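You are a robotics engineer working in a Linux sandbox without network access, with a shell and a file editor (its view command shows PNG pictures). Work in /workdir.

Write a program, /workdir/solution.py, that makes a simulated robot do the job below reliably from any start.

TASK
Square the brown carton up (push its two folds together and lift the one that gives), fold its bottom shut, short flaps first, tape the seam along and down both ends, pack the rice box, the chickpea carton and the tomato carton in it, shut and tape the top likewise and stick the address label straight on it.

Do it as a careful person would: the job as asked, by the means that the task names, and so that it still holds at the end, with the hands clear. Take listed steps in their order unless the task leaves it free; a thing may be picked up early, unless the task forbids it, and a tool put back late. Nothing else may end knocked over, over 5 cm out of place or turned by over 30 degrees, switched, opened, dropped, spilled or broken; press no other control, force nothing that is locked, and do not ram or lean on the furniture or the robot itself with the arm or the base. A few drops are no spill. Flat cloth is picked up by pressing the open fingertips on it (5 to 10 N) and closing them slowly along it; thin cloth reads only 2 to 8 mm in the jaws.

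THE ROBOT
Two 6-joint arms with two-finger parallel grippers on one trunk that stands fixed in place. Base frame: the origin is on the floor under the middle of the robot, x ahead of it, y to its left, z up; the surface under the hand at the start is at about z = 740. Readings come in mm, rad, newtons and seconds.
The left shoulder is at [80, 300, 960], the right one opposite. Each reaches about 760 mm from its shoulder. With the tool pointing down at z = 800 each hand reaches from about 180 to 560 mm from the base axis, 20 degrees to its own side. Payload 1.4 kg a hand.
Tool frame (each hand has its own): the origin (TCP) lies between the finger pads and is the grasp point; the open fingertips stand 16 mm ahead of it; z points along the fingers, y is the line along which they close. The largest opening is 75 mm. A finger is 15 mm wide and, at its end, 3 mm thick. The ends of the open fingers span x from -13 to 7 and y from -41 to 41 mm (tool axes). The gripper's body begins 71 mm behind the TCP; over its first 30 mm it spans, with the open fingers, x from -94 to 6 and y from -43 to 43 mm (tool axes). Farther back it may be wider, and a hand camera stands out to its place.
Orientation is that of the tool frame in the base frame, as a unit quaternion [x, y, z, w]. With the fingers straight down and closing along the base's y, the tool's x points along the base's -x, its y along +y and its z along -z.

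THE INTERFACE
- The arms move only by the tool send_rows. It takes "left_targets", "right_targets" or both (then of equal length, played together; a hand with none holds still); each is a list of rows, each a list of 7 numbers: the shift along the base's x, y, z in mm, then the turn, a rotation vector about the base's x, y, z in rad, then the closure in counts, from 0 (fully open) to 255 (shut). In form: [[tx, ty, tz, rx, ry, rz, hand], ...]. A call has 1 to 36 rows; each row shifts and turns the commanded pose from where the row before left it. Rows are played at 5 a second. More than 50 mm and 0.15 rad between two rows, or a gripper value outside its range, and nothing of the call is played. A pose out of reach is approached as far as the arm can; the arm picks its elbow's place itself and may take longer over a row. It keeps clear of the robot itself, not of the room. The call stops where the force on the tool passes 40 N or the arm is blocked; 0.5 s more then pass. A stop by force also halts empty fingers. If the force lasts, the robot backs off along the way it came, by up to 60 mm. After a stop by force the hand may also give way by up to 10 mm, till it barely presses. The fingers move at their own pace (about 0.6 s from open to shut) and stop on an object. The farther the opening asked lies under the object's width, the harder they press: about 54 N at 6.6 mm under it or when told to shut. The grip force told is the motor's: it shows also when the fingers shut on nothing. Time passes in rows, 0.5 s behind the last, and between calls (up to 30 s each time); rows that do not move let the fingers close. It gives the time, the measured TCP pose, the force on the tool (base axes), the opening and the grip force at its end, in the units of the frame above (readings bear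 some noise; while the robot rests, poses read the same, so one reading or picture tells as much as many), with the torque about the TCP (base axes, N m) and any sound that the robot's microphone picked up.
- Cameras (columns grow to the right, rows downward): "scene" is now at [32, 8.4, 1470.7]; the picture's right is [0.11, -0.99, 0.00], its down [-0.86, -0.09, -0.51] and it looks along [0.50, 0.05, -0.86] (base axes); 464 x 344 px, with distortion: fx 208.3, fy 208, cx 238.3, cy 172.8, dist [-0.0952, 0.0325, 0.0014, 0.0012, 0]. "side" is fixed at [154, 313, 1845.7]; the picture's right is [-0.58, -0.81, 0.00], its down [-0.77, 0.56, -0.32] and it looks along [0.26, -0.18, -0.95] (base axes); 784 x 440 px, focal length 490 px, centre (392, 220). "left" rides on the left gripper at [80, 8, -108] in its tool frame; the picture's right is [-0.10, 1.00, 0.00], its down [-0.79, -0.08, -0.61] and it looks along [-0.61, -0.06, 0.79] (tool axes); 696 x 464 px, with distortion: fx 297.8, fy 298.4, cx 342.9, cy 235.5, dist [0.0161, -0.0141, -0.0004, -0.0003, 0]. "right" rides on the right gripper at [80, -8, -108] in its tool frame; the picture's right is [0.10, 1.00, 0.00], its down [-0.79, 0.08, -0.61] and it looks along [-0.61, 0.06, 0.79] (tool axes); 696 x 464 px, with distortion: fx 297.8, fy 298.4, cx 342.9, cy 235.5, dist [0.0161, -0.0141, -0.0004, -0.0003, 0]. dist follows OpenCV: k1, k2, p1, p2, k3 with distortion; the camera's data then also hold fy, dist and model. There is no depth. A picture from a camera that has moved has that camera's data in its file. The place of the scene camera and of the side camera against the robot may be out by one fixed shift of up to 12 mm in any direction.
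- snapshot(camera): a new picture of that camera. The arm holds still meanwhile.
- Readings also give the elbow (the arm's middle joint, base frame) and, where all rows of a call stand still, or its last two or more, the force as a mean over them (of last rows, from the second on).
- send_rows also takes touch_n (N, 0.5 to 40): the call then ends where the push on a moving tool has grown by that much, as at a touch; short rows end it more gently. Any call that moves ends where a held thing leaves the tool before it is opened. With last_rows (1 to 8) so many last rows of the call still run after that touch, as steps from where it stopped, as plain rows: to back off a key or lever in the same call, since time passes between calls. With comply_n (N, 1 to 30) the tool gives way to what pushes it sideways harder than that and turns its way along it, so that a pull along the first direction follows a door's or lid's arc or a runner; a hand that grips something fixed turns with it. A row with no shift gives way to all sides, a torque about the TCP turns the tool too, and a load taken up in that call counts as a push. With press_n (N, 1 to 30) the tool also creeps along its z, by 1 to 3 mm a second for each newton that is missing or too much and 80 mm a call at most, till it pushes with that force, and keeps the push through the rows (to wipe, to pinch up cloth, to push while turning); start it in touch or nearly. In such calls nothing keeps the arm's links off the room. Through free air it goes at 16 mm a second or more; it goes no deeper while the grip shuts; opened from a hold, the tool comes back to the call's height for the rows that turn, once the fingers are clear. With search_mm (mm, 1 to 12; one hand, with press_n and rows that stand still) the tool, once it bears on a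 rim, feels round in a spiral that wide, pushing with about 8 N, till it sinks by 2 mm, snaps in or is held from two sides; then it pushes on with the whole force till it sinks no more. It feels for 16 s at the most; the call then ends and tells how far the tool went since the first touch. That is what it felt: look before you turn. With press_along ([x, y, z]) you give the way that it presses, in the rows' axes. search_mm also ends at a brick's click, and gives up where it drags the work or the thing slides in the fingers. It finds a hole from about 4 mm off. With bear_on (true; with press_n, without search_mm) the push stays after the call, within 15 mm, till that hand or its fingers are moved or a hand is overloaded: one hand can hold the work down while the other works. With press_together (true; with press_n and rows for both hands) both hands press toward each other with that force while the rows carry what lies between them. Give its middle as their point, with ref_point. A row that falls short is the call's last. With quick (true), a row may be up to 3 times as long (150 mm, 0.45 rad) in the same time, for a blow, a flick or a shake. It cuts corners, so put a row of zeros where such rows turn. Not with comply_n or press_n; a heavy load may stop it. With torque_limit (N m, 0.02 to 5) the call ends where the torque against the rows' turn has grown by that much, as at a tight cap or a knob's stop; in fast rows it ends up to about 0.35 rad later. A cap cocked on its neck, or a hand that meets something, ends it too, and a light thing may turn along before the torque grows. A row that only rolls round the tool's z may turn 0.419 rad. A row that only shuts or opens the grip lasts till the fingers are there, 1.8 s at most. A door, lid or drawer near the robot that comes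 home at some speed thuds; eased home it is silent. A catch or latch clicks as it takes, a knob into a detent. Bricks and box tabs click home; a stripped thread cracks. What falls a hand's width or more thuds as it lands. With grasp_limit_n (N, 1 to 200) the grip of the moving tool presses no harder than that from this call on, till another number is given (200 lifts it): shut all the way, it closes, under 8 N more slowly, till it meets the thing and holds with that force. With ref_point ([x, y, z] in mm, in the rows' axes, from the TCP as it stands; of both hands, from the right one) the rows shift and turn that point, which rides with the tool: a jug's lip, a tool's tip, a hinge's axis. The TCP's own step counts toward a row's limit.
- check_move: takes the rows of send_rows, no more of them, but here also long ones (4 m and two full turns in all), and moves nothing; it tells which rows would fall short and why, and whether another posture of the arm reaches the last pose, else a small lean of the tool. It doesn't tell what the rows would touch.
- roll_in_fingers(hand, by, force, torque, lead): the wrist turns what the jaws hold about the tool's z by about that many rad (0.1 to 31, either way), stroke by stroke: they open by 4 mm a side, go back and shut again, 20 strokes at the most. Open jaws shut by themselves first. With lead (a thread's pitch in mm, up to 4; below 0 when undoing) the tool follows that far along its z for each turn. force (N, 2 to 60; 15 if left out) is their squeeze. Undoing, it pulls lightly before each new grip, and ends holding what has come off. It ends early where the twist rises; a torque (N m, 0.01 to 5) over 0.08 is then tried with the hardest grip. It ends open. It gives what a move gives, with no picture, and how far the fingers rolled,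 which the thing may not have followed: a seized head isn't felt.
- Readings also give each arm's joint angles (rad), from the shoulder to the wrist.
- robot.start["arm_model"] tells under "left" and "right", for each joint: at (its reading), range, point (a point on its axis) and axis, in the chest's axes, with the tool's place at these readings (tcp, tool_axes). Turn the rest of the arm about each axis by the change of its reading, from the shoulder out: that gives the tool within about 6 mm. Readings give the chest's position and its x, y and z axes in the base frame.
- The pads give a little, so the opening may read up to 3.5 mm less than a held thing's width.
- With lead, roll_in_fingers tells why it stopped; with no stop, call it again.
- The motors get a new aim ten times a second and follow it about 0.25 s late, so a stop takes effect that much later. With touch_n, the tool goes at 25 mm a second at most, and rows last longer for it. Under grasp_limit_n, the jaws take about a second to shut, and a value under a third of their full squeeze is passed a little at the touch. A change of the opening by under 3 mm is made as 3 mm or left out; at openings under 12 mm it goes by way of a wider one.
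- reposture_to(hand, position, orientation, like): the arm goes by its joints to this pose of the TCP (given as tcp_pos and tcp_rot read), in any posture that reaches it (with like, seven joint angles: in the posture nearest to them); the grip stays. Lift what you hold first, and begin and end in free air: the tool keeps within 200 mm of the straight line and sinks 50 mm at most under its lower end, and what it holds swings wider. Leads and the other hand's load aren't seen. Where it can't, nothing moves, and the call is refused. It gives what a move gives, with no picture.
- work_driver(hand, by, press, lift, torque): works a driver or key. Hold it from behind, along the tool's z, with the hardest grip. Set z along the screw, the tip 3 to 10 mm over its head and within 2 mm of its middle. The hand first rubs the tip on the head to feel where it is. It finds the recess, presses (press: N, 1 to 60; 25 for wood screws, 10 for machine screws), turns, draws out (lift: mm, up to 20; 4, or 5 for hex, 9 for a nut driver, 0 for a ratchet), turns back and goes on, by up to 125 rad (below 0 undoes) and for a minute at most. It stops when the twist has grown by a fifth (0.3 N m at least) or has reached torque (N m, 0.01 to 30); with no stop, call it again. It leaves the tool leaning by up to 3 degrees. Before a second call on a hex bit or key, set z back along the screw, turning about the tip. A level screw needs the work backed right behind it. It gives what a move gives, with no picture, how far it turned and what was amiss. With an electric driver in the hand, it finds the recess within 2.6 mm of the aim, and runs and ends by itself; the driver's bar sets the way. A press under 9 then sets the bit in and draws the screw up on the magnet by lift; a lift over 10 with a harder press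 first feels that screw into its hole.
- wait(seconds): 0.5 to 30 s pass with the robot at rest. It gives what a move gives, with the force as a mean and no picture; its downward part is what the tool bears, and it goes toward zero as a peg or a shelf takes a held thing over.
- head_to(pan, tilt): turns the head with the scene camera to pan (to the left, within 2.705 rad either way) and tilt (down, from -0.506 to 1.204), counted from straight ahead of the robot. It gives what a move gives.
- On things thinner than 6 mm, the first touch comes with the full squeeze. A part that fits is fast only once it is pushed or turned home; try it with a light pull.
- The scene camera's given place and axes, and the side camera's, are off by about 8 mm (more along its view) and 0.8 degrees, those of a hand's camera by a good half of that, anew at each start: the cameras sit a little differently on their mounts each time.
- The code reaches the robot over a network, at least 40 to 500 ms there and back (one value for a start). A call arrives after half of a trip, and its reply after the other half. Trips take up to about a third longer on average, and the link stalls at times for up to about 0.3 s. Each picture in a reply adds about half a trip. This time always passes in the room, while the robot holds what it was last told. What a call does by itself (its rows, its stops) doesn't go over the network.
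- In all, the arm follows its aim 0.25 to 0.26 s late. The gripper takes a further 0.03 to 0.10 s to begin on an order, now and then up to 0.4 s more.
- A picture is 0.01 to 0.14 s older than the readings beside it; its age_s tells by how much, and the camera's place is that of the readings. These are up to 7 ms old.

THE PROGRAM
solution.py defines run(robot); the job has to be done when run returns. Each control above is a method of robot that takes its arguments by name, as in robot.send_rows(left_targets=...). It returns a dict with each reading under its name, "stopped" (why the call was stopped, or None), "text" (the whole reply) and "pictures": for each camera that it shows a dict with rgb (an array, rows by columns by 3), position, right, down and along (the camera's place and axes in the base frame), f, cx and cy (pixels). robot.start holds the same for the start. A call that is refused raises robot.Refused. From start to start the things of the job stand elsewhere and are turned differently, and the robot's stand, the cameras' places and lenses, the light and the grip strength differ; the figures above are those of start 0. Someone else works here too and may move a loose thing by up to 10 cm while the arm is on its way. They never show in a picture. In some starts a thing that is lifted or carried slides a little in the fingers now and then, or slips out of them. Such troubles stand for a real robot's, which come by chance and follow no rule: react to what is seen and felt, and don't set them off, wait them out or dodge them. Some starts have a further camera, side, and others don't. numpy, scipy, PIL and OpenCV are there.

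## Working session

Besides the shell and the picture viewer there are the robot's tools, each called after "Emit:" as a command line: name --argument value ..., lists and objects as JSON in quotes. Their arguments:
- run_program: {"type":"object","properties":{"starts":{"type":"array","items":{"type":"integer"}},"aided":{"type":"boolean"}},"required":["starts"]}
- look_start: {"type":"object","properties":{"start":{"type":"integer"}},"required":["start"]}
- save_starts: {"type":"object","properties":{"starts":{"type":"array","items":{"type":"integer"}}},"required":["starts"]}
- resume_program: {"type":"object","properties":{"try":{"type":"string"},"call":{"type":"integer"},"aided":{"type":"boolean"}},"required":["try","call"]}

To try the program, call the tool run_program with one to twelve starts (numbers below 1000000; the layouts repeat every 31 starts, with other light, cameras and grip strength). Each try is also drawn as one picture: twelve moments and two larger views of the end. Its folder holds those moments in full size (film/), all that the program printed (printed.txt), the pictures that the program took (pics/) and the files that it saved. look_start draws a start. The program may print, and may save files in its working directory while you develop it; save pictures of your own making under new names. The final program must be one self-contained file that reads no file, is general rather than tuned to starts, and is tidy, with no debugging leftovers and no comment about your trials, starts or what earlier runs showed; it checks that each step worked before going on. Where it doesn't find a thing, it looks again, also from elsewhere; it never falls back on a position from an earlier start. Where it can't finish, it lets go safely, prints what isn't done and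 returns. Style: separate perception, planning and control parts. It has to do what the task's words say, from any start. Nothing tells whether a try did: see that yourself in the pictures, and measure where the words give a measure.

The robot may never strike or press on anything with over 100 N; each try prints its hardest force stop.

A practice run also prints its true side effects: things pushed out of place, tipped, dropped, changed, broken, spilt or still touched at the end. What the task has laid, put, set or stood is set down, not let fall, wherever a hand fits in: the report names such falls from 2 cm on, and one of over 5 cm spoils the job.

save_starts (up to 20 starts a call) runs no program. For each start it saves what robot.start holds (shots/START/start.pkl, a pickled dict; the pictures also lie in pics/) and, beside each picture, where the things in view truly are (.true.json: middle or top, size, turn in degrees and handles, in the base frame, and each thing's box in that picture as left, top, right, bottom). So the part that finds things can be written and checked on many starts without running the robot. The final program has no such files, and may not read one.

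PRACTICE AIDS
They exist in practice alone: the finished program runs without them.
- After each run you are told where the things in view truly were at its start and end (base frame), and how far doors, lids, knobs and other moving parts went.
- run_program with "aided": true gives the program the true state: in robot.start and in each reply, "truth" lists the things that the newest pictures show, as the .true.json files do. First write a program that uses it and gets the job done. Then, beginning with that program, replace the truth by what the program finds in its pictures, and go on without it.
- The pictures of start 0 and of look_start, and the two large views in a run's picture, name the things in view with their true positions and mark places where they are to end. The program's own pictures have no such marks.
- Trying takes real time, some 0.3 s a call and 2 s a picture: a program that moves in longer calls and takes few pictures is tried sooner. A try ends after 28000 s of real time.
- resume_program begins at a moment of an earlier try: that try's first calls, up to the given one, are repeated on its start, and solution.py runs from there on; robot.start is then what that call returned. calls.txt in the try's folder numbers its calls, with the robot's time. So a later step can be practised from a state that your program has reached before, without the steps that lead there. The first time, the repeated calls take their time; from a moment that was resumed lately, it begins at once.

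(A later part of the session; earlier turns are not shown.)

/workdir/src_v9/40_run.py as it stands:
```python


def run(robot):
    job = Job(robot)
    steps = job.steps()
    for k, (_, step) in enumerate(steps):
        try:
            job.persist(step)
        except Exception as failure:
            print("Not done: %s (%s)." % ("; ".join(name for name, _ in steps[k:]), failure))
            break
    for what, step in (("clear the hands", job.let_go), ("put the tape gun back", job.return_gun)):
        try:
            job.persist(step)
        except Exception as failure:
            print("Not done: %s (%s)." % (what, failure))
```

```bash
cd /workdir; cat src/20_control.py src/30_job.py src/40_run.py | head -480
```

```text
# ---------------------------------------------------------------- control

class Hands:
    """Plays paths on both arms. A waypoint is a pose, with a list of (force, tool point) if the tool is to push."""

    def __init__(self, robot, room):
        self.robot, self.room = robot, room
        self.read = robot.start
        self.aim = {h: self.pose(h) for h in HANDS}
        self.goal = dict(self.aim)
        self.closure = {h: 0 for h in HANDS}
        self.weight = {h: [] for h in HANDS}
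        self.held = {h: NOTHING for h in HANDS}

    def load(self, hand, spheres=NOTHING, weight=()):
        """Tells what a hand holds: its spheres and its (force, point) in the tool frame."""
        self.held[hand], self.weight[hand] = spheres, list(weight)

    def pose(self, hand):
        return (np.array(self.read[hand + "_tcp_pos"], float),
                Rot.from_quat(self.read[hand + "_tcp_rot"]).as_matrix())

    def tip(self, hand):
        return compose(self.pose(hand), (TIP, np.eye(3)))[0]

    def span(self):
        return np.linalg.norm(self.tip("left") - self.tip("right"))

    def force(self, hand):  # DEV
        return np.array(self.read[hand + "_ft_force"], float)  # DEV

    def opening(self, hand):
        return float(self.read[hand + "_opening"])

    def heard(self):
        """The sounds of the last call."""
        return " ".join(line[6:] for line in self.read["text"].splitlines() if line.startswith("heard"))

    def set_opening(self, hand, mm):
        """The opening that the next rows of this hand ask for."""
        self.closure[hand] = int(np.clip(round(255 * (1 - mm / 75.0)), 0, 255))

    def command(self, hand, waypoint):
        return ARM[hand].pushing(*waypoint[:2], self.weight[hand] + (waypoint[2] if len(waypoint) > 2 else []))

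    def rows(self, paths, speed, spin):
        """Rows for each hand; the hands pass their waypoints together."""
        rows = {h: [] for h in paths}
        at = {h: self.aim[h] for h in paths}
        for k in range(max(len(p) for p in paths.values())):
            steps = {}
            for h, path in paths.items():
                p, R = self.command(h, path[min(k, len(path) - 1)])
                steps[h] = np.concatenate([p - at[h][0], rotvec(R @ at[h][1].T)])
                at[h] = p, R
            n = max(max(np.linalg.norm(s[:3]) / min(speed / 5, 48), np.linalg.norm(s[3:]) / min(spin / 5, 0.145))
                    for s in steps.values())
            n = max(1, int(np.ceil(n - 1e-6)))
            for h, s in steps.items():
                rows[h] += [s / n] * n
        return rows

    def send(self, rows, **options):
        """One call of the robot. True if all rows were played."""
        self.read = self.robot.send_rows(**options, **{
            h + "_targets": [[float(x) for x in row] + [self.closure[h]] for row in r] for h, r in rows.items()})
        ended = bool(self.read["stopped"]) or "out of reach" in self.read["text"]
        for h, r in rows.items():
            if ended or "press_n" in options:
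                self.aim[h] = self.goal[h] = self.pose(h)
            else:
                for row in r:
                    self.aim[h] = self.aim[h][0] + row[:3], Rot.from_rotvec(row[3:]).as_matrix() @ self.aim[h][1]
        self.trace(rows)  # DEV
        for h in HANDS:
            if len(self.held[h]) and (self.opening(h) < 12 or "left the tool" in self.read["text"]):
                self.load(h)
                raise Dropped("the %s hand lost what it held" % h)
        return not ended

    def play(self, paths, speed=200.0, spin=0.7, rest=0, **options):
        """Moves the hands through their waypoints. True if they went all the way."""
        rows = {h: r + [np.zeros(6)] * rest for h, r in self.rows(paths, speed, spin).items()}
        self.goal.update({h: path[-1][:2] for h, path in paths.items()})
        return all(self.send({h: r[first:first + 36] for h, r in rows.items()}, **options)
                   for first in range(0, len(next(iter(rows.values()))), 36))

    def carry(self, poses, force, slack):
        """Both hands press on what is between them and take it through these poses, one to a row.
        False if they come closer by the slack: then it has left them."""
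        spans = []
        for part in [poses[:1] * 8] + [poses[k:k + 5] for k in range(0, len(poses) - 1, 4)]:
            rows = [np.concatenate([b[0] - a[0], rotvec(b[1] @ a[1].T)]) for a, b in zip(part, part[1:])]
            middle = part[0][0] - self.pose("right")[0]
            through = self.send({h: rows for h in HANDS}, press_n=force, press_together=True, ref_point=middle.tolist())
            spans.append(self.span())
            self.tilt(part)  # DEV
            if not through or spans[-1] < max(spans[-3:]) - slack:
                print('   SLIP', np.array(spans))  # DEV
                return False
        print('   spans', np.array(spans).round().astype(int))  # DEV
        return True

    def go(self, hand, *waypoints, **options):
        return self.play({hand: list(waypoints)}, **options)

    def shift(self, hand, d, **options):
        return self.go(hand, (self.goal[hand][0] + d, self.goal[hand][1]), **options)

    def bear(self, hand, pose, force):
        """Presses the fingertips down on what lies at about that pose, whatever its height."""
        for _ in range(2):
            self.go(hand, pressed(pose, force), speed=60, rest=1)
            pose = raised(pose, self.tip(hand)[2] - (pose[0] + pose[1] @ TIP)[2])

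    def grip(self, hand, mm, rest=3, **options):
        """Opens or shuts the fingers where they are; gives the opening."""
        self.set_opening(hand, mm)
        self.send({hand: [np.zeros(6)] * (rest + 1)}, **options)
        return self.opening(hand)

    def settle(self, *hands):
        """In free air: lets the next rows make up what the tool lies off its goal."""
        for h in hands:
            self.aim[h] = self.command(h, self.pose(h))

    def trim(self, hand, normal):
        """In touch: lets the next rows make up what the tool lies off its goal, but for the way along the normal."""
        (p, R), (aim_p, aim_R), (goal_p, goal_R) = self.pose(hand), self.aim[hand], self.goal[hand]
        off = p - goal_p
        self.aim[hand] = aim_p + off - normal * (off @ normal), R @ goal_R.T @ aim_R

    def spheres(self, hand):
        return spheres_at(hand, [self.pose(hand)], self.opening(hand), self.held[hand])[0]

    def move(self, hand, pose, *without):
        """Takes a hand to a pose on a path that is clear of the room, but for the named things."""
        other = HANDS[hand == "left"]
        opening = max(self.opening(hand), 75 * (1 - self.closure[hand] / 255))
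        for _ in range(2):
            q = route(hand, ARM[hand].joints(self.pose(hand)), ARM[hand].joints(pose), opening, self.held[hand],
                      self.room.boxes(*without), self.spheres(other))
            if q is None:
                raise Failure("no free way for the %s hand" % hand)
            through = self.play({hand: thinned(list(zip(*ARM[hand].place(q[:-1]))) + [pose])}, speed=240.0)
            self.settle(hand)
            if through or np.linalg.norm(self.pose(hand)[0] - pose[0]) < 12:
                self.goal[hand] = pose
                return
        raise Failure("the %s hand was held up on its way" % hand)

    def picture(self, camera):
        reply = self.robot.snapshot(camera=camera)
        self.seen(camera, reply)  # DEV
        return reply["pictures"][camera]


def thinned(poses):
    """Leaves out poses that are less than a row apart."""
    kept = [poses[0]]
    for pose, after in zip(poses[1:], poses[2:]):
        if np.linalg.norm(after[0] - kept[-1][0]) > 46 or np.linalg.norm(rotvec(after[1] @ kept[-1][1].T)) > 0.135:
            kept.append(pose)
    return kept + poses[1:][-1:]


# ---------------------------------------------------------------- control: the steps of the job

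class Job:
    """Each step looks first at what is there, so that it can be tried again."""

    def __init__(self, robot):
        self.room = Room()
        self.hands = Hands(robot, self.room)
        self.eyes = Eyes(self.hands, self.room)
        self.holding = {}  # hand: the thing's name, the grasp and where the hand took the thing
        self.packing = {}  # the grasp and the pitch of each item that has been on its way into the carton
        self.gun_home = None  # where the head saw the gun at first, and where the hand took it
        self.workplace = self.turning = None

    def steps(self):
        return [("find the things", self.survey),
                ("make room", self.make_room),
                ("square the carton", self.square),
                ("stand it bottom up", self.stand),
                ("fold the short bottom flaps", self.fold_short),
                ("fold the long bottom flaps", self.fold_long),
                ("tape the bottom", self.tape),
                ("turn the carton over", self.turn_over),
                ("spread the short top flaps", self.spread),
                *[("pack the " + name, lambda name=name: self.pack(name)) for name in ITEMS],
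                ("shut the top", self.shut_top),
                ("tape the top", self.tape),
                ("stick the label on", self.label)]

    def persist(self, step, tries=3):
        """Tries a step again where it fails; a slip counts as half a try."""
        while True:
            try:
                return step()
            except (Failure, self.hands.robot.Refused) as failure:
                print('!!!', repr(failure))  # DEV
                tries -= 0.5 if isinstance(failure, Dropped) else 1
                if tries <= 0:
                    raise
                self.let_go()

    def let_go(self):
        """Puts back what the hands hold, takes them away, and looks for what fell from them and for the carton."""
        H = self.hands
        for hand in HANDS:
            p, R = H.pose(hand)
            if np.linalg.norm(p - REST[hand][0]) > 30:
                H.go(hand, (p - R[:, 2] * 20 + EZ * 35, R), speed=80)
                H.settle(hand)
        for hand in HANDS:
            if len(H.held[hand]):
                with contextlib.suppress(Dropped):
                    self.put(hand, self.holding[hand][2])
        self.rest(*HANDS)
        while self.holding:
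            name, _, self.room.poses[name] = self.holding.popitem()[1]
            self.eyes.on_table(name)
        if self.workplace:
            self.eyes.find_carton()

    def rest(self, *hands):
        for hand in hands:
            if np.linalg.norm(self.hands.pose(hand)[0] - REST[hand][0]) > 30:
                self.hands.settle(hand)
                self.hands.move(hand, REST[hand])

    def survey(self):
        for hand in HANDS:
            if hand not in self.eyes.mounts:
                self.eyes.check_hand(hand)
        self.rest(*HANDS)
        self.eyes.survey()

    # ---- things in one hand

    def reach_for(self, name, planner):
        """Brings the hand over a thing, looking twice on the way. Gives the plan and the tool's pose for the grasp."""
        H, hand = self.hands, HAND_FOR[name]
        H.set_opening(hand, 60 if name == GUN else 75)
        for within in (35, 50, 50):
            plan = planner().checked()
            H.move(hand, drawn_back(compose(self.room.poses[name], plan.grasp), 75))
            seen = self.eyes.close_up(hand, name, within)
            if seen is not None:
                H.go(hand, drawn_back(compose(seen, plan.grasp), 48), speed=120, rest=1)
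                H.settle(hand)
                seen = self.eyes.close_up(hand, name, within)
            if seen is not None:
                return plan, compose(seen, plan.grasp)
            self.rest(hand)
            self.eyes.find(name)
        raise Failure("the %s is not under the hand" % name)

    def pick(self, name, planner):
        """Takes a thing by the grasp of a plan, which is made anew if the thing is not where it was. Gives the plan."""
        H, room, hand = self.hands, self.room, HAND_FOR[name]
        plan, tool = self.reach_for(name, planner)
        reached = H.go(hand, drawn_back(tool, 35), tool, speed=80, rest=1)
        width = H.grip(hand, 0, rest=4, grasp_limit_n=200 if name == GUN else 45) if reached else 0
        if name in ITEMS and abs(width + 1 - room.sizes[name][2]) < 5:
            room.lay_on_side(name)
        elif abs(width + 1 - 2 * room.parts(name)[0].half[1]) < 7:
            (p, R), seen = inverse(plan.grasp), room.poses.pop(name)
            self.holding[hand] = name, plan.grasp, compose(tool, (p, R))
            if name == GUN and self.gun_home is None:
                self.gun_home = seen, self.holding[hand][2]
            H.load(hand, room.spheres(name, (p, R)), [(EZ * GUN_WEIGHT, p + R @ GUN_MASS_CENTRE) if name == GUN else (EZ * 2.5, p)])
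            H.go(hand, raised(tool, 70), speed=120)
            return plan
        H.grip(hand, 75)
        H.go(hand, raised(tool, 75))
        raise Failure("the %s is not in the fingers as it should be" % name)

    def set_down(self, hand, tool, opening):
        """Lowers what the hand holds till it rests, and opens."""
        H = self.hands
        H.go(hand, raised(tool, 12), speed=120, rest=1)
        H.settle(hand)
        H.go(hand, raised(tool, -22), touch_n=4)
        print('   rests', H.pose(hand)[0][2] - tool[0][2])  # DEV
        H.load(hand)
        H.set_opening(hand, opening)
        H.go(hand, H.pose(hand), rest=3)
        del self.holding[hand]

    def put(self, hand, place):
        H, (name, grasp, _) = self.hands, self.holding[hand]
        tool = compose(place, grasp)
        H.move(hand, raised(tool, 65))
        self.set_down(hand, tool, 60 if name == GUN else 75)
        self.room.poses[name] = place
        H.go(hand, raised(tool, 75), speed=150)
        H.settle(hand)

    def relocate(self, name, planner):
        self.put(HAND_FOR[name], self.pick(name, planner).place)
        self.rest(HAND_FOR[name])
        self.eyes.find(name)

    def clear_away(self, name, keep_clear):
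        room = self.room
        if clearance(keep_clear, [part.moved(room.poses[name]) for part in room.parts(name)]) < 12:
            self.relocate(name, lambda: Parking(room, name, working_grasps(room, name), keep_clear, for_now=True))

    def make_room(self):
        room = self.room
        self.workplace = fittest((Workplace(room, *place) for place in Workplace.PLACES), 0.5).checked()
        print('   workplace', np.append(self.workplace.flat.centre[:2], self.workplace.flat.psi))  # DEV
        keep_clear = self.workplace.keep_clear
        self.clear_away(CHICKPEA, keep_clear)
        self.clear_away(RICE, keep_clear)
        for_gun = Parking(room, GUN, [TAPING_GRASP], keep_clear)
        if for_gun.fit <= 0:
            for_gun = Parking(room.imagined(room.carton, TOMATO), GUN, [TAPING_GRASP], keep_clear, for_now=True).checked()
        with_gun = np.vstack([keep_clear, room.spheres(GUN, for_gun.place) + vec(0, 0, 0, 20)])
        if Parking(room, TOMATO, [], with_gun, for_now=True).fit <= 0:
            self.clear_away(GUN, keep_clear)
        self.clear_away(TOMATO, with_gun)
        self.clear_away(GUN, keep_clear)

    def draw_near(self, name, wanted):
        """Slides a thing that lies out of a grasp's reach towards the arm."""
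        H, hand = self.hands, HAND_FOR[name]
        plan = Fetching(self.room, name, wanted).checked()
        H.set_opening(hand, 0)
        H.move(hand, raised(plan.path[0], 50))
        level = self.touch_down(hand, plan.path[0])
        H.go(hand, pressed(raised(plan.path[0], level), plan.PUSH), speed=40, rest=1)
        H.go(hand, *[raised(pose, level) + ([(plan.pull, TIP)],) for pose in plan.path], speed=50, rest=1)
        p, R = H.pose(hand)
        H.go(hand, (p + EZ * 10, plan.path[-1][1]), (p + EZ * 70, plan.path[-1][1]), speed=120)
        self.rest(hand)
        self.eyes.find(name)

    def ready(self, name, wanted):
        """Looks for a thing and, if none of the wanted grasps can take it there, brings it where one can."""
        room = self.room
        self.eyes.find(name)
        for _ in range(4):
            if best_fitness(room, name, room.poses[name], wanted) > 0.15:
                return
            around = np.vstack([Workplace.ZONE, room.spheres(name, room.poses[name]) + vec(0, 0, 0, 45)])
            in_way = [other for other in HAND_FOR if other != name and other in room.poses and best_fitness(
                room.imagined(room.carton, other), name, room.poses[name], wanted) > 0.15]
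            if Parking(room, name, wanted, Workplace.ZONE, for_now=True).fit > 0:
                self.relocate(name, lambda: Parking(room, name, wanted, Workplace.ZONE, for_now=True))
            elif in_way and Parking(room, in_way[0], [], around, for_now=True).fit > 0:
                self.clear_away(in_way[0], around)
            else:
                self.draw_near(name, wanted)
        raise Failure("the %s cannot be taken" % name)

    def return_gun(self):
        room = self.room
        if self.gun_home is None:
            return
        seen, home = self.gun_home
        for shift in range(0, 200, 20):
            place = room.carton.but(xy=room.carton.centre + EY * shift, psi=90 if shift else room.carton.psi)
            if clearance(room.spheres(GUN, seen), place.parts()) > 35:
                break
        self.bring(place)
        self.rest(*HANDS)
        self.ready(GUN, [g for g in grasps_of(room, GUN) if grasp_fitness(room, GUN, home, g) > 0.1] or grasps_of(room, GUN))
        self.relocate(GUN, lambda: Moving(room, GUN, home))
        if np.linalg.norm(room.poses[GUN][0] - seen[0]) > 30:
            raise Failure("the tape gun is not back in its place")

    # ---- the carton

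    def confirm(self, *states):
        """Finds the carton, with the arms out of the way if need be; it has to be in the first of these states."""
        if self.eyes.find_carton(*states) != 0:
            self.rest(*HANDS)
            found = self.eyes.find_carton(*states)
            if found != 0:
                raise Failure("the carton is not to be seen" if found is None else "the carton has not followed")

    def approach(self, planner):
        """Takes the hands to where a plan for the carton begins; plans anew if the carton is not where it was."""
        H = self.hands
        for tried in range(3):
            plan = planner().checked()
            for hand, path in plan.paths.items():
                H.set_opening(hand, plan.opening)
                H.move(hand, path[0])
            if tried == 2 or not self.eyes.carton_moved():
                return plan
            self.rest(*HANDS)
            self.confirm()

    def touch_down(self, hand, pose):
        """Brings a fingertip down on what lies at that pose; gives how much higher its readings are there."""
        H = self.hands
        H.go(hand, raised(pose, 20), speed=120, rest=1)
        H.settle(hand)
        H.go(hand, raised(pose, -22), touch_n=4)
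        return H.pose(hand)[0][2] - pose[0][2]

    def drag(self, goal):
        H = self.hands
        paths = self.approach(lambda: Dragging(self.room, goal)).paths
        level = {h: self.touch_down(h, paths[h][1]) for h in HANDS}
        print('   level', level)  # DEV
        H.play({h: [pressed(raised(pose, level[h]), 6) for pose in paths[h][1:-1]] for h in HANDS}, speed=60, rest=1)
        H.play({h: paths[h][-1:] for h in HANDS}, speed=120)
        H.settle(*HANDS)
        self.confirm(between(self.room.carton, goal, 0.8))

    def square(self):
        H, room = self.hands, self.room
        if not room.carton.flat:
            return
        self.confirm()
        for _ in range(3):
            if room.carton.distance(self.workplace.flat) > 25:
                self.drag(self.workplace.flat)
        plan = self.approach(lambda: Squaring(room))
        left = plan.carton.left
        H.set_opening("right", 4)
        level = self.touch_down("left", plan.outside("left"))
        H.bear("left", raised(plan.outside("left"), level), 3)
        level = self.touch_down("right", plan.outside("right"))
        H.go("right", raised(plan.outside("right"), level + 2.5))
        H.shift("right", left * (2 * plan.OUTSIDE + 30), touch_n=4)
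        drift = {h: H.tip(h) - plan.fold(h, 0) - left * SIDE[h] * 3 for h in HANDS}
        print('   drift', drift, level, 'span', H.span())  # DEV

        def squeeze(*steps, **options):
            H.play({h: [plan.squeezing(h, drift[h], *step) for step in steps] for h in HANDS}, **options)
            print('   span %.1f of %.1f' % (H.span(), plan.span(steps[-1][0])))  # DEV
            if steps[-1][0] < 30 and H.span() < plan.span(steps[-1][0]) - 18:
                raise Failure("a fingertip slipped over its fold")

        for steps in (((0, 0), (0, 5)), ((2, 8), (6, 11)), ((12, 15), (18, 19))):
            squeeze(*steps, speed=15, rest=1)
        squeeze((20, 6), (30, 5), (45, 5), speed=70)
        squeeze((60, 4), (75, 4), (90, 4), speed=70)
        H.go("right", plan.bending(drift["right"], 90, 7), plan.bending(drift["right"], 104, 8), speed=30)
        p, R = H.pose("left")
        H.go("left", (p + EZ * 8, R), (p + left * 40 + EZ * 60, R), speed=120)
        opened = room.carton = plan.carton.but(flat=False, xy=plan.carton.centre + left * (drift["left"] @ left))
        self.rest("left")
        H.go("right", *[plan.bending(drift["right"], *step) for step in ((112, 7), (120, 6), (plan.BEYOND, 4))],
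             speed=60, rest=2)
        H.go("right", *[plan.bending(drift["right"], *step) for step in ((120, 4), (110, 4), (100, 3), (97, 0, 15))], speed=60)
        H.shift("right", EZ * 30 - left * 60, speed=100)
        H.settle("right")
        self.confirm(opened, plan.carton)

    def transfer(self, planner, goal):
        """Clamps the carton between the hands and takes it to the goal."""
        H, room = self.hands, self.room
        if planner(room, goal).fit < 0.1:
            free = planner(room.imagined(room.carton, GUN, *ITEMS), goal).checked()
            for name in [name for name in (*ITEMS, GUN) if name in room.poses]:
                self.clear_away(name, np.vstack([Workplace.ZONE, free.spheres()]))
        plan = self.approach(lambda: planner(room, goal))
        (start, end), before = plan.ends, room.carton
        H.play(plan.paths, speed=60)
        tumbling = goal.tip != before.tip
        if H.carry([start, raised(start, 5)] + plan.way + [raised(end, k) for k in (4, 0, -2, -4)], plan.force, plan.SLACK):
            H.play({h: [plan.at(h, raised(end, -4), 6), plan.at(h, end, plan.OUTSIDE + 12)] for h in HANDS}, speed=40)
            H.settle(*HANDS)
            self.confirm(goal, *goal.other_ways_up() * tumbling)
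            return
        line, middle = unit(H.tip("left") - H.tip("right")) * vec(1, 1, 0), (H.tip("left") + H.tip("right")) / 2
        H.play({h: [(H.pose(h)[0] + line * SIDE[h] * 75, H.pose(h)[1])] for h in HANDS}, speed=120, rest=3)
        H.settle(*HANDS)
        states = [c.but(xy=middle, psi=heading(line)) for c in [before] + before.other_ways_up() * tumbling]
        self.eyes.find_carton(*states)
        self.rest(*HANDS)
```

```bash
cd /workdir; cat src/20_control.py src/30_job.py src/40_run.py | tail -n +481
```

```text
        self.eyes.find_carton(*states)
        raise Dropped("the carton has left the hands")

    def bring(self, goal):
        for _ in range(3):
            if self.room.carton.distance(goal) > 22:
                self.transfer(carrying, goal)

    def bring_for(self, planner, places, enough):
        """Leaves the carton where it is if a plan fits there, or else brings it to the first place where one does."""
        room = self.room
        cartons = [room.carton] + [room.carton.but(xy=xy, psi=psi) for xy, psi in places if xy[0] > room.edge + 65]
        self.bring(fittest((planner(room.imagined(carton)) for carton in cartons), enough).carton)
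        self.rest(*HANDS)

    def tumble(self, planner, start, goal):
        """Gives the carton a quarter turn, from where it is if that is about the start and the hands can do it there."""
        room = self.room
        if room.carton.distance(start) > 70 or planner(room.imagined(room.carton, GUN, *ITEMS), goal).fit < 0.15:
            self.bring(start)
        self.transfer(planner, goal)

    def stand(self):
        room, place = self.room, self.workplace
        if room.carton.tip == 0:
            self.tumble(Standing, place.side, place.standing)

    def turn_over(self):
        room = self.room
        if room.carton.tip == 90:
            self.turning = fittest((Turning(room, xy) for xy in Turning.PLACES), 0.55).checked()
            self.tumble(Carrying, self.turning.first, self.turning.side)
        if room.carton.tip != 270:
            self.tumble(Carrying, self.turning.side.but(tip=room.carton.tip), self.turning.upright)

    # ---- flaps

    def arrived(self, hand, pose, what):
        if self.hands.pose(hand)[0][2] > pose[0][2] + 20:
            raise Failure("a %s flap did not go down" % what)

    def fold_short(self):
        H, room, angles = self.hands, self.room, np.linspace(-22, 152, 11)
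        for _ in range(3):
            if abs(room.carton.skew) > 7 or Creasing(room, angles).fit < 0.1:
                self.transfer(carrying, self.workplace.standing)
        paths = self.approach(lambda: Creasing(room, angles)).paths
        H.play(paths, speed=80)
        for hand in HANDS:
            self.arrived(hand, paths[hand][-1], "short")
            H.go(hand, *short_flap_path(hand, room.carton, Creasing.HOME), speed=60, rest=1)
            self.eyes.peek()  # DEV
            H.go(hand, paths[hand][-1], speed=80)
        H.play({h: paths[h][-2:3:-2] + [raised(paths[h][2], 50)] for h in HANDS}, speed=120)
        H.settle(*HANDS)
        self.confirm(room.carton.but(short=Carton.CREASED))

    def fold_long(self):
        room = self.room
        if max(room.carton.long) == 0:
            self.bring_for(Closing, Taping.PLACES, 0.6)
        for away in (-1, 1):
            if room.carton.long[away > 0] == 0:
                self.bring_for(lambda imagined: Bending(imagined, away), Taping.PLACES, 0.25)
                self.bend(away)
            if room.carton.long[away > 0] < Carton.FOLDED:
                self.fold(HeldFolding if away > 0 and room.carton.tip == 90 else lambda r: Folding(r, away))

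    def fold(self, planner):
        H = self.hands
        self.bring_for(planner, Taping.PLACES, 0.25)
        plan = self.approach(lambda: planner(self.room))
        if "right" in plan.paths:
            down = plan.paths["right"]
            H.go("right", down[1], pressed(down[2], 4), speed=60)
            H.bear("right", down[3], 10)
        H.go("left", plan.paths["left"][1], *plan.arc, speed=70)
        self.crease(plan)

    def bend(self, away):
        H, plan = self.hands, self.approach(lambda: Bending(self.room, away))
        H.go("left", plan.at(0), speed=60, rest=1)
        width = H.grip("left", 0, rest=4, grasp_limit_n=200)
        self.eyes.peek()  # DEV
        if width > 8:
            H.grip("left", plan.opening)
            H.go("left", plan.at(0, 55), speed=80)
            raise Failure("a long flap is not between the fingers")
        H.go("left", *[plan.at(angle) for angle in plan.ANGLES], speed=50, rest=2)
        self.eyes.peek()  # DEV
        H.go("left", plan.at(58), plan.at(Carton.BENT), speed=60)
        H.grip("left", 36)
        H.go("left", plan.at(Carton.BENT, 55), speed=80)
        H.settle("left")
        self.rest("left")
        self.confirm(plan.carton.with_long_flap(away, Carton.BENT), plan.carton)

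    def crease(self, plan):
        """Presses a long flap home and lets it go."""
        H, pose = self.hands, plan.arc[-1][:2]
        H.bear("left", pose, 10)
        self.eyes.peek()  # DEV
        self.arrived("left", pose, "long")
        if H.pose("left")[0][2] < pose[0][2] - 22:
            raise Failure("a long flap is not under the fingertips")
        H.play({hand: [H.goal[hand], raised(H.goal[hand], 80)] for hand in plan.paths}, speed=120)
        H.settle(*plan.paths)
        self.rest(*HANDS)
        self.confirm(plan.carton.with_long_flap(plan.away, Carton.FOLDED))
        if self.room.carton.distance(plan.carton) > 45:
            self.room.carton = self.room.carton.with_long_flap(plan.away, Carton.BENT)
            raise Failure("the carton has slid from under the fingertips")

    def spread(self):
        H, room = self.hands, self.room
        if room.carton.short == 0:
            self.bring_for(Filling, Filling.PLACES, 0.6)
        paths = self.approach(lambda: Spreading(room)).paths
        H.play(paths, speed=90, rest=1)
        H.play({h: [raised(paths[h][-2], 20), raised(paths[h][-3], 70)] for h in HANDS}, speed=120)
        H.settle(*HANDS)
        before, room.carton = room.carton, room.carton.but(short=Carton.SPREAD)
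        self.rest(*HANDS)
        self.confirm(room.carton, before)

    def shut_top(self):
        if self.room.carton.long[0] == 0:
            self.fold_over_items()
        self.fold_long()

    def fold_over_items(self):
        """The items leave room to crease the left short flap only; the right one is held till a long flap covers it."""
        H, room = self.hands, self.room
        paths = self.approach(lambda: Creasing(room, np.linspace(-76, 85, 10), 28)).paths
        c = room.carton
        hold, deep = short_flap_path("right", c, [97], 28)[0], short_flap_path("left", c, (100, 118, 135, 152) + Creasing.HOME)
        plan = Folding(room.imagined(c.but(short=Carton.CREASED)), -1, 0, -25, hold).checked()
        H.play(paths, speed=90)
        H.go("right", hold, speed=50)
        H.bear("right", hold, 15)
        self.arrived("right", hold, "short")
        H.go("left", *deep, speed=70, rest=2)
        self.eyes.peek()  # DEV
        H.go("left", *deep[::-1], raised(short_flap_path("left", c, [60])[0], 70), speed=120)
        H.settle("left")
        room.carton = plan.carton
        H.move("left", plan.paths["left"][0])
        H.go("left", plan.paths["left"][1], speed=70)
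        H.play({"left": plan.arc[:4], "right": plan.against(H.goal["right"], 15)[:4]}, speed=70)
        self.eyes.peek()  # DEV
        H.go("right", hold, (hold[0] - hold[1][:, 2] * 140, hold[1]), speed=140)
        H.settle("right")
        H.go("left", *plan.arc[4:], speed=70)
        self.crease(plan)

    # ---- packing

    def pack(self, name):
        H, room, hand = self.hands, self.room, HAND_FOR[name]
        if name in self.packing and not self.eyes.on_table(name) and self.packed(name):
            return
        self.ready(name, working_grasps(room, name))
        self.confirm()
        if max(option[0] for option in Packing.options(room, name)) < 0.2:
            self.bring_for(Filling, Filling.PLACES, 0.6)
        self.packing[name] = self.pick(name, lambda: Packing(room, name)).choice
        way = Packing.way(room, name, *self.packing[name])
        H.move(hand, way[0])
        if self.eyes.carton_moved():
            raise Failure("the carton is no longer where it was")
        H.go(hand, *way[1:-1], speed=110)
        self.set_down(hand, way[-1], H.opening(hand) + 8)
        H.go(hand, *way[-2:0:-1], speed=120)
        H.settle(hand)
        if not self.packed(name):
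            raise Failure("the %s is not in the carton" % name)

    def packed(self, name):
        """Looks into the carton for an item."""
        hand, c = HAND_FOR[name], self.room.carton
        self.hands.move(hand, Packing.way(self.room, name, *self.packing[name])[1])
        share = self.eyes.share(hand, COLOUR_OF[name], c.inside().corners())
        print('   share', name, round(share, 3))  # DEV
        self.rest(hand)
        self.confirm()
        if share < 0.02 or self.room.carton.distance(c) > 40:
            return False
        self.room.poses.pop(name, None)
        return True

    # ---- tape and label

    def tape(self):
        H, room = self.hands, self.room
        self.bring_for(Taping, Taping.PLACES, 0.5)
        self.ready(GUN, [TAPING_GRASP])
        self.confirm()
        self.pick(GUN, lambda: Taking(room, GUN, TAPING_GRASP))
        strip = Strip(H, self.eyes, Taping(room).checked())
        strip.run()
        self.put("right", self.holding["right"][2])
        self.rest("right")
        self.eyes.find(GUN)
        self.confirm(room.carton, room.carton.untaped())
        if self.eyes.taped_share() < 0.9:
            raise Failure("the tape does not cover the seam")

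    def take_label(self, plan):
        H = self.hands
        H.set_opening("left", 26)
        H.move("left", plan.taking(self.room.poses[FEEDER], 45, 85))
        label = self.eyes.label_close_up(self.room.poses[FEEDER])
        if label is None:
            raise Failure("the label is not before the hand")
        H.go("left", plan.taking(label, 40, 50), speed=80, rest=1)
        H.settle("left")
        label = self.eyes.label_close_up(label) or label
        H.go("left", plan.taking(label, 30), speed=80, rest=1)
        H.settle("left")
        for back in (0, 5, 10):
            H.go("left", plan.taking(label, back), speed=50, rest=1)
            if H.grip("left", 0, grasp_limit_n=30) < 2:
                break
            H.grip("left", 26)
        else:
            H.go("left", plan.taking(label, 40), speed=80)
            raise Failure("the feeder is between the fingers")
        H.picture("left")  # DEV
        if not (H.go("left", plan.taking(label, back, 25), speed=30) and H.go("left", plan.taking(label, back, 90), speed=60)):
            raise Dropped("the label has left the fingers")
        if self.eyes.share("left", "white", FEEDER_PARTS[1].moved(label).corners()) > 0.5:
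            H.grip("left", 26)
            raise Failure("the label has not come off")

    def label(self):
        H, room = self.hands, self.room
        self.confirm()
        if self.eyes.find_label() is not None:
            return
        self.eyes.find(FEEDER)
        plan = Labelling(room).checked()
        self.take_label(plan)
        H.move("left", plan.laying(100))
        H.go("left", plan.laying(70, -13), speed=60, rest=1)
        H.settle("left")
        H.picture("scene")  # DEV
        H.go("left", *[plan.laying(z, -13 * min(z / 48, 1) ** 2) for z in (60, 45, 30, 15, 6)], speed=40)
        H.picture("scene")  # DEV
        H.set_opening("right", 0)
        H.move("right", raised(plan.pressing(-35, 0), 40))
        level = self.touch_down("right", plan.pressing(-35, 0))
        H.go("right", pressed(raised(plan.pressing(-35, 0), level), 5), speed=40)
        H.grip("left", 14)
        H.go("left", plan.laying(8, 30), speed=20)
        H.go("left", plan.laying(40, 80), speed=80)
        self.rest("left")
        H.picture("scene")  # DEV
        for spot in ((-42, 22), (-42, -22), (0, -22), (0, 22), (42, 22), (42, -22)):
            H.shift("right", EZ * 22, speed=100)
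            H.go("right", raised(plan.pressing(*spot), level + 12), speed=100)
            H.go("right", raised(plan.pressing(*spot), level - 12), touch_n=4)
            H.goal["right"] = H.pose("right")
        H.shift("right", EZ * 50, speed=100)
        self.rest("right")
        self.confirm()
        if self.eyes.find_label() is None:
            raise Failure("the label is not on the carton")


class Strip:
    """Lays one strip of tape with the gun that the right hand holds."""

    def __init__(self, hands, eyes, plan):
        self.hands, self.eyes, self.plan = hands, eyes, plan
        self.begun = False

    def run(self):
        H = self.hands
        self.begin()
        try:
            self.first_half()
            self.second_half()
        except Failure:
            H.play({hand: [H.pose(hand)] for hand in HANDS}, speed=80)
            self.free_left()
            H.settle("right")
            H.go("right", self.plan.off(H.pose("right")), speed=120)
            raise
        self.cut()

    def free_left(self):
        """Lifts the left hand off the carton and takes it away."""
        H = self.hands
        if np.linalg.norm(H.pose("left")[0] - REST["left"][0]) > 30:
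            H.go("left", H.goal["left"], raised(H.goal["left"], 45), speed=100)
            H.settle("left")
            H.move("left", REST["left"])

    def roll(self, *steps, **options):
        """Low on a wall the tape may part on the end of the other strip, which does no harm."""
        self.hands.go("right", *[self.plan.at(*step) for step in steps], **options)
        roller(self, self.plan)  # DEV
        if self.begun and steps[-1][1] > -35 and "snap" in self.hands.heard():
            raise Failure("the tape has parted")

    def steady(self, step):
        """Brings the free roller to a place, against the pull of the tape."""
        self.roll(step, speed=40, rest=1)
        self.hands.settle("right")
        self.roll(step, speed=40, rest=1)

    def miss(self, along, height):
        return self.plan.roller(self.hands.pose("right")) - vec(along, 0, height)

    def correct(self, axis, along, height):
        """Corrects the roller's readings on one axis by the place where it is known to touch; gives by how much."""
        miss = self.miss(along, height)
        self.plan.offset[axis] += miss[axis]
        if abs(self.plan.offset[axis] - self.plan.USUAL_OFFSET[axis]) > 48 or np.linalg.norm(miss) > 42:
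            raise Failure("the roller is not on the carton")
        return abs(miss[axis])

    def feel(self, axis, step):
        """Pushes the roller against the carton till it stays where it is expected."""
        for _ in range(3):
            self.roll(step, speed=30, rest=1)
            if self.correct(axis, *step[:2]) < 8:
                return
        raise Failure("the carton gives way to the roller")

    def line_up(self):
        """Corrects the roller's readings by where it is seen."""
        plan = self.plan
        roller = plan.roller(self.hands.pose("right"))
        seen = self.eyes.find_roller(plan.carton, plan.carton.point(*roller + EZ * plan.carton.rim))
        if seen is not None:
            plan.offset[:2] += roller[:2] - seen

    def begin(self):
        """Finds the roller's height on the table, holds the long flaps down and sets the roller in line with the seam."""
        H, plan = self.hands, self.plan
        H.move("right", plan.beside(60))
        H.go("right", plan.beside(18), speed=80, rest=1)
        H.settle("right")
        H.go("right", plan.beside(-35), touch_n=4)
        plan.offset[2] += plan.roller(H.pose("right"))[2] - plan.roller(plan.beside(0))[2]
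        roller(self, self.plan)  # DEV
        self.line_up()
        H.go("right", plan.beside(30), plan.at(-plan.WALL - 45, 10, plan.FIRST_NOSE), speed=100, rest=1)
        H.settle("right")
        H.set_opening("left", 75)
        H.move("left", plan.on_seam(80, 56))
        H.go("left", plan.on_seam(48, 47), *[pressed(plan.on_seam(z, tilt), force) for z, tilt, force in
                                             ((25, 42, 4), (2, 40, 10))], speed=50)
        H.bear("left", plan.on_seam(0, 40), 16)
        self.roll((-plan.WALL - 22, 0, plan.FIRST_NOSE), speed=80, rest=1)
        self.line_up()

    def lay(self, start, end, speed):
        """Rolls on to the end. If the tape is not heard to run, the roller is set on anew at the start, and harder."""
        back = unit(vec(*start[3])) * (-10, 10)
        for harder in (1.0, 1.3):
            if harder > 1:
                print('   NO RIP')  # DEV
                self.roll(*[(*np.add(step[:2], back), step[2]) for step in (end, start)], start[:3], speed=40)
                self.roll((*start[:3], np.multiply(start[3], harder)), speed=30, rest=1)
            push = np.multiply(end[3], harder)
            self.roll((*end[:3], push), speed=speed, rest=1)
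            sounds, short = self.hands.heard(), self.miss(*end[:2])[2]
            if end[1] < start[1] and short > 3:
                self.roll((end[0], end[1] - min(short, 20), end[2], push), speed=speed, rest=1)
                sounds += self.hands.heard()
            if "rip" in (sounds if self.begun else sounds.rpartition("snap")[2]):
                self.begun = True
                return
        raise Failure("the tape does not run")

    def first_half(self):
        H, plan, r = self.hands, self.plan, ROLLER_RADIUS
        wall, tail, nose, corner = -plan.WALL, -plan.TAIL, plan.FIRST_NOSE, -Carton.END + 16
        self.roll((wall - 22, 0, nose), (wall - 22, tail, nose), speed=80, rest=1)
        self.roll((wall + 6, tail, nose), speed=30)
        self.feel(0, (wall, tail, nose, plan.RIGHT_WALL))
        self.lay((wall, tail, nose, plan.RIGHT_WALL), (wall, -12, nose, plan.RIGHT_WALL), 22)
        self.roll((wall, -6, nose, (4, 0)), (wall, -2, nose, (1, 0)), speed=30)
        for height in (r + 12, r + 24):
            self.roll((wall - 2, height, nose), (corner + 5, height - 2, nose), speed=40, rest=1)
            if self.miss(corner, height)[0] > -9:
                break
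        self.roll((corner + 5, r - 4, nose), speed=30, rest=1)
        self.feel(2, (corner, r, nose, plan.TOP))
        self.line_up()
        self.lay((corner, r, nose, plan.TOP), self.stop(0), 40)
        self.eyes.peek()  # DEV
        H.go("left", plan.on_seam(5, 40), plan.on_seam(60, 50), speed=100)
        H.settle("left")
        H.room.carton = plan.carton.taped()
        H.move("left", REST["left"])

    def stop(self, k):
        along, nose = self.plan.stops[k]
        return along, ROLLER_RADIUS, nose, self.plan.TOP

    def second_half(self):
        H, plan, r = self.hands, self.plan, ROLLER_RADIUS
        end, wall, level = Carton.END, plan.WALL, plan.level
        self.roll(self.stop(1), speed=60)
        for k in range(1, len(plan.stops)):
            if k > 1:
                self.lay(self.stop(k - 1), self.stop(k), 50)
            self.feel(2, self.stop(k))
            self.line_up()
        H.set_opening("left", 0)
        H.move("left", raised(plan.hold, 35))
        H.go("left", plan.hold, pressed(plan.hold, 18), speed=50, rest=1)
        self.roll((end - 6, r, level, plan.TOP), speed=30)
        self.roll((end - 4, r, level, (0, 1)), (wall + 10, r + 2, level - 3), speed=40)
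        top, bottom = (wall, -19, level - 7, plan.LEFT_WALL), (wall, -plan.TAIL, level - 13, plan.LEFT_WALL)
        self.steady((wall + 12, *top[1:3]))
        H.play({"left": [plan.bracing(plan.hold)], "right": [plan.at(wall - 3, *top[1:3])]}, speed=30)
        self.feel(0, top)
        self.eyes.peek()  # DEV
        self.lay(top, bottom, 22)
        self.eyes.peek()  # DEV
        H.play({"left": [pressed(plan.hold, 18)], "right": [plan.at(wall + 10, *bottom[1:3])]}, speed=40)
        self.free_left()

    def cut(self):
        """Drawn away from the wall, the tape parts at the blade."""
        wall, tail = self.plan.WALL, self.plan.TAIL
        self.hands.go("right", *[self.plan.at(*step) for step in (
            (wall + 20, -tail, 50), (wall + 60, 20 - tail, 35), (wall + 60, 70, 20))], speed=120)
        print('   cut:', self.hands.heard())  # DEV
        self.hands.settle("right")


def run(robot):
    job = Job(robot)
    steps = job.steps()
    for k, (_, step) in enumerate(steps):
        try:
            job.persist(step)
        except Exception as failure:
            print("Not done: %s (%s)." % ("; ".join(name for name, _ in steps[k:]), failure))
            break
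    for what, step in (("clear the hands", job.let_go), ("put the tape gun back", job.return_gun)):
        try:
            job.persist(step)
        except Exception as failure:
            print("Not done: %s (%s)." % (what, failure))
```

```bash
cd /workdir; cat dev.py; cat bo.sh
```

```text
# ---- development hooks
import pickle, os, sys
np.set_printoptions(precision=1, suppress=True, linewidth=200)
DEV = dict(n=0, truth={}, last_truth={}, log=[])
_LOG = None
_print = print
def print(*a, **k):
    global _LOG
    if _LOG is None: _LOG = open('log.txt', 'w')
    _print(*a, **k, file=_LOG, flush=True)
def _trace(s, part):
    DEV['n'] += 1
    o = s.read
    extra = [l for l in o['text'].split('\n') if not l.startswith(('stops so far', 'clock', 'left_', 'right_', 'chest', 'head pan')) and 'joints allow' not in l]
    out = '%3d t%5.1f' % (DEV['n'], o['clock'])
    for h in part:
        p, R = s.pose(h)
        out += ' | %s %s e%s r%s F%s o%.1f' % (h[0], np.round(s.aim[h][0]).astype(int), p - s.aim[h][0], np.round(np.degrees(rotvec(R @ s.aim[h][1].T))).astype(int), np.round(s.force(h)).astype(int), s.opening(h))
    print(out.replace('  ', ' ').replace('[ ', '['), _short(' ; '.join(extra))[:300])
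    DEV['log'].append((DEV['n'], {k: v for k, v in o.items() if k not in ('pictures', 'text')}, dict(s.aim), dict(s.closure)))
    if not DRY: pickle.dump(DEV['log'], open('reads.pkl', 'wb'))
def _seen(s, camera, reply):
    DEV['n'] += 1
    for t in reply.get('truth', []) or []:
        DEV['truth'][t['name']] = t
    DEV['last_truth'] = {t['name']: t for t in reply.get('truth', []) or []}
    pic = reply['pictures'][camera]
    if DRY: return
    cv2.imwrite('p%03d_%s.jpg' % (DEV['n'], camera), pic['rgb'][:, :, ::-1] if camera in ('scene', 'side') else pic['rgb'][::-1, ::-1, ::-1], [1, 92])
    pickle.dump(dict(pic=pic, truth=DEV['last_truth'], tag=DEV.pop('tag', {}), room=room_state(s.room), held=dict(s.held), read={k: v for k, v in s.read.items() if k not in ('pictures', 'text', 'arm_model')}), open('p%03d_%s.pkl' % (DEV['n'], camera), 'wb'))
    print('%3d picture %s' % (DEV['n'], camera))
Hands.trace = _trace
Hands.seen = _seen
def _tilt(s, part):
    if DEV.get('tilts') and not DRY and abs(part[-1][1][2, 1]) > 0.02:
        s.picture('scene'); T = DEV['last_truth']; out = []
        for w in ('front', 'back'):
            a, b = (T.get('brown carton %s %s flap' % (w, e)) for e in ('top', 'bottom'))
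            if a and b: d = np.array(b['pivot']) - a['pivot']; out.append(round(np.degrees(np.arctan2(d[2], -d[0]))))
        print('     tilt', out, 'h', round(part[-1][0][2] - TABLE), 'turn', round(np.degrees(np.arcsin(part[-1][1][2, 1]))), angles(T))
Hands.tilt = _tilt
def _short(t):
    import re
    t = re.sub(r'stopped in row (\d+) \((\w)\w+ hand\): the force on the tool changed by as much.*?tool got', r'TOUCH\1\2', t)
    t = t.replace(' (the readings are from after the stop); the commanded pose is now the measured one', '').replace('the force on the tool passed its limit at', 'FORCE')
    return t.replace(' hand out of reach, approached as far as the arm can', ' OUT').replace(' (1 is at the shoulder)', '')
DRY = 'dry' in os.getcwd()
if DRY: Strip.correct = lambda *a: 0; Hands.span = lambda s: 250; Job.arrived = lambda *a: None; Hands.bear = lambda s, h, p, f: s.go(h, p); Hands.heard = lambda s: 'rip'; Squaring.span = lambda *a: 0
LOCAL = {'': ('centre', (0, 0, -86.75)), ' back wall': ('centre', (0, 0, 86.75)), ' left wall': ('centre', (121.75, 0, 0)), ' right wall': ('centre', (-121.75, 0, 0))}
for _e, _k in ((' top flap', -1), (' bottom flap', 1)):
    LOCAL.update({' front' + _e: ('pivot', (0, 50.5 * _k, -86.75)), ' back' + _e: ('pivot', (0, 50.5 * _k, 86.75)), ' left' + _e: ('pivot', (121.75, 47 * _k, 0)), ' right' + _e: ('pivot', (-121.75, 47 * _k, 0))})
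def true_carton(T, c):
    """the carton c moved to where the truth has it; and the worst misfit"""
    pairs = []
    for n, (key, loc) in LOCAL.items():
        t = T.get('brown carton' + n)
        if t is None: continue
        loc = np.array(loc, float)
        if c.flat:
            k = (loc[2] + 86.75) / 173.5; loc = vec(np.clip(loc[0], -120, 120) - 170 * k, loc[1], 0)
        pairs.append((loc, np.array(t[key])))
        if 'front' in n or 'back' in n:
            if 'flap' in n: a = np.array(t['axis']); a = a * np.sign(a @ c.left); pairs += [(loc + EX * k, np.array(t[key]) + a * k) for k in (-120, 120)]
    if len(pairs) < 2: return None, 0
    A = np.array([turn(EX, c.tip) @ a for a, b in pairs]); B = np.array([b for a, b in pairs])
    a, b = A - A.mean(0), B - B.mean(0)
    psi = np.degrees(np.arctan2(np.sum(a[:, 0] * b[:, 1] - a[:, 1] * b[:, 0]), np.sum(a[:, :2] * b[:, :2])))
    R = turn(EZ, psi); new = c.but(xy=B.mean(0) - R @ A.mean(0), psi=psi)
    return new, np.abs(new.centre + A @ R.T - B).max()
def angles(T):
    return ' '.join('%s=%d' % (''.join(w[0] for w in n.split()[2:]), t['now']) for n, t in sorted(T.items()) if 'now' in t)
EDGES = np.array([(545,368,235),(552,356,228),(528,469,284),(583,406,332),(570,358,288),(659,227,276),(680,339,320),(583,266,280),(649,341,324),(689,317,300),(538,325,228),(592,394,268),(608,245,296),(734,218,378),(542,345,276),(584,454,284),(577,229,228),(618,220,270),(504,272,288),(570,258,272),(658,221,268),(635,267,268),(674,339,336),(639,257,304),(606,314,270),(520,308,240),(564,332,232),(571,268,276),(669,275,328),(620,358,328),(629,171,284)])
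TNAME = {GUN: 'red tape gun', FEEDER: 'address label'}
def _count(s): DEV['n'] += 1
def _told(s, name, x, *a):
    t = DEV['last_truth'].get(TNAME.get(name, name)); err = ''
    if t: err = 'ERR %s %d' % (vec(x[0], x[1], x[3]) - t['centre'], wrap(x[2] - t['yaw'], 180 if name in ITEMS else 360))
    print('   saw', name[:4], np.round(x[:3]).astype(int), [round(float(v), 2) for v in a if np.isscalar(v)], err)
def _told_carton(s, c, x, score, mean, found):
    DEV['fits'] = DEV.get('fits', []) + [(c, x, score, mean, found)]
def _report(s, kind, result):
    T = DEV['last_truth']; fits = DEV.pop('fits', []); c = fits[result][0] if kind == 'C' and result is not None else max(fits, key=lambda f: f[2])[0]
    new, miss = true_carton(T, c) if T else (None, 0)
    print('   %s=%s tip %d' % (kind, result, c.tip), c.centre[:2], '%.1f' % c.psi, 'skew %d' % c.skew if c.skew else '', c.long if max(c.long) else '', ' '.join('(%d %.2f %.2f)' % f[2:] for f in fits),
          'ERR %s %.1f miss %d' % ((c.centre - new.centre)[:2], c.psi - new.psi, miss) if new else '', angles(T))
    return result
_find_carton, _carton_moved = Eyes.find_carton, Eyes.carton_moved
Eyes.find_carton = lambda s, *a: _report(s, 'C', _find_carton(s, *a))
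Eyes.carton_moved = lambda s: _report(s, 'moved', _carton_moved(s))
def _told_roller(s, carton, place, contrast):
    T = DEV['last_truth']; tr = true_roller(s.hands, carton, T) if T else None; new = true_carton(T, carton)[0] if T else None
    print('     ROLLER seen', carton.offsets(place), round(float(contrast), 2), 'true', tr, 'carton off', new and carton.offsets(new.centre)[:2], new and round(new.psi - carton.psi, 1))
def _peek(s):
    s.scene(); T = DEV['last_truth']
    if T:
        new, miss = true_carton(T, s.room.carton)
        print('   peek', new and s.room.carton.offsets(new.centre)[:2], new and round(new.psi - s.room.carton.psi, 1), 'tilt', T.get('brown carton', {}).get('tilt'), angles(T))
Eyes.count, Eyes.told, Eyes.told_carton, Eyes.told_roller, Eyes.peek = _count, _told, _told_carton, _told_roller, _peek
class DryEyes:
    def __init__(s, H, room): s.H, s.room, s.mounts, s.labelled = H, room, {}, False
    def check_hand(s, hand): pass
    def survey(s):
        T = {t['name']: t for t in s.H.robot.start['truth']}; room = s.room
        for n in list(ITEMS) + [GUN, FEEDER]: t = T[TNAME.get(n, n)]; room.poses[n] = np.array(t['centre']), turn(EZ, t['yaw'])
        room.carton = true_carton(T, Carton((0, 0), 90, flat=True))[0]
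        room.edge = float(min(EDGES, key=lambda e: np.linalg.norm(room.poses[FEEDER][0][:2] - e[:2]))[2])
        print('   edge', room.edge)
    def find(s, n): pass
    def on_table(s, n): return True
    def label_close_up(s, g): s.H.robot.width = 0; return g
    def close_up(s, hand, n, within):
        s.H.robot.width = 2 * s.room.parts(n)[0].half[1] - 1
        return s.room.poses[n]
    def share(s, hand, colour, solid): return 0.2
    def find_carton(s, *states):
        if states: s.room.carton = states[0]
        return 0
    def carton_moved(s): return False
    def find_roller(s, *a): return None
    def taped_share(s): return 1.0
    def find_label(s):
        was, s.labelled = s.labelled, True
        return 1 if was else None
    def peek(s): pass
def true_roller(H, c, T):
    g = compose(H.pose('right'), inverse(TAPING_GRASP)); t = T.get('red tape gun')
    if not t or 'handles' not in t: return None
    d = unit(np.array(t['handles'][0]) - t['centre']); d0 = unit(g[1] @ vec(-93.2, -17.6, 0)); Rt = Rot.from_rotvec(np.cross(d0, d)).as_matrix() @ g[1]
    return (true_carton(T, c)[0] or c).offsets(np.array(t['centre']) + Rt @ ROLLER)
def roller(strip, plan):
    if not DRY: print('     roller', plan.roller(strip.hands.pose('right')), 'off', plan.offset)
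if DRY: Eyes = DryEyes
def room_state(room):
    return dict(vars(room), carton=room.carton and {k: getattr(room.carton, k) for k in ('centre', 'psi', 'tip', 'flat', 'shut', 'short', 'long', 'skew')})
def load_room(room, st):
    vars(room).update(st); c = st['carton'] and dict(st['carton'])
    if c: c['tip'] = int(c['tip'])
    room.carton = c and Carton(c.pop('centre'), **c)
    return room
def mark(J, k, label=''):
    st = dict(k=k, hands={k: v for k, v in vars(J.hands).items() if k not in ('robot', 'room', 'read')}, room=room_state(J.room), holding=J.holding, gun_home=J.gun_home, packing=J.packing,
              workplace=J.workplace and (J.workplace.flat.centre, J.workplace.keep_clear, J.workplace.flat.psi), truth=DEV['truth'], eyes={k: v for k, v in vars(J.eyes).items() if k not in ('H', 'hands', 'room')})
    pickle.dump(st, open('state%03d.pkl' % DEV['n'], 'wb')); print('=== MARK', DEV['n'], 'step', k, label, 't', round(J.hands.read['clock']))
def resume(robot, run, call):
    import glob
    J = Job(robot); d = glob.glob('/workdir/runs/%s*' % run)[0]; st = pickle.load(open(d + '/state%03d.pkl' % call, 'rb'))
    vars(J.hands).update(st['hands']); load_room(J.room, st['room']); J.holding, J.gun_home, DEV['truth'] = st['holding'], st['gun_home'], st['truth']; vars(J.eyes).update(st['eyes']); J.packing = st['packing']
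    if st['workplace']: J.workplace = Workplace.__new__(Workplace); J.workplace.flat = Carton(st['workplace'][0], st['workplace'][2], flat=True); J.workplace.keep_clear = st['workplace'][1]; f = J.workplace.flat; m = f.centre + f.left * Squaring.OUTSIDE; J.workplace.side = Carton(m, f.psi, skew=18); J.workplace.standing = f.but(flat=False, tip=90, xy=(min(m[0], max(435, J.room.edge + 92)), m[1]))
    DEV['log'] = [x for x in pickle.load(open(d + '/reads.pkl', 'rb')) if x[0] <= call]; DEV['n'] = call
    return J, st['k']
def steps(J, first=0, last=99, tries=3):
    for k, (name, step) in list(enumerate(J.steps() + [('gun back', J.return_gun)]))[first:last + 1]:
        mark(J, k, name); J.persist(step, tries)
    mark(J, k + 1, 'end')
def run(robot):
    import traceback
    try: exp(robot)
    except BaseException: print('!!! ' + traceback.format_exc()[-700:])
#!/bin/bash
# batch overview: bo.sh 077
for d in /workdir/runs/$1*; do echo -n "$(basename $d | sed 's/.*start//'): "; grep -E "MARK|!!! [A-Z]|NO RIP|SLIP|taped|   label" $d/log.txt | sed -E 's/=== MARK ([0-9]+) step ([0-9]+).* t ([0-9]+)/#\2@\1/; s/!!! (Failure|Dropped)//; s/SLIP.*/SLIP/; s/ +/ /g' | tr '\n' ' ' | sed -E 's/(#[0-9]+@[0-9]+ )+(#[0-9]+@[0-9]+)/\2/g'; echo; done
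```

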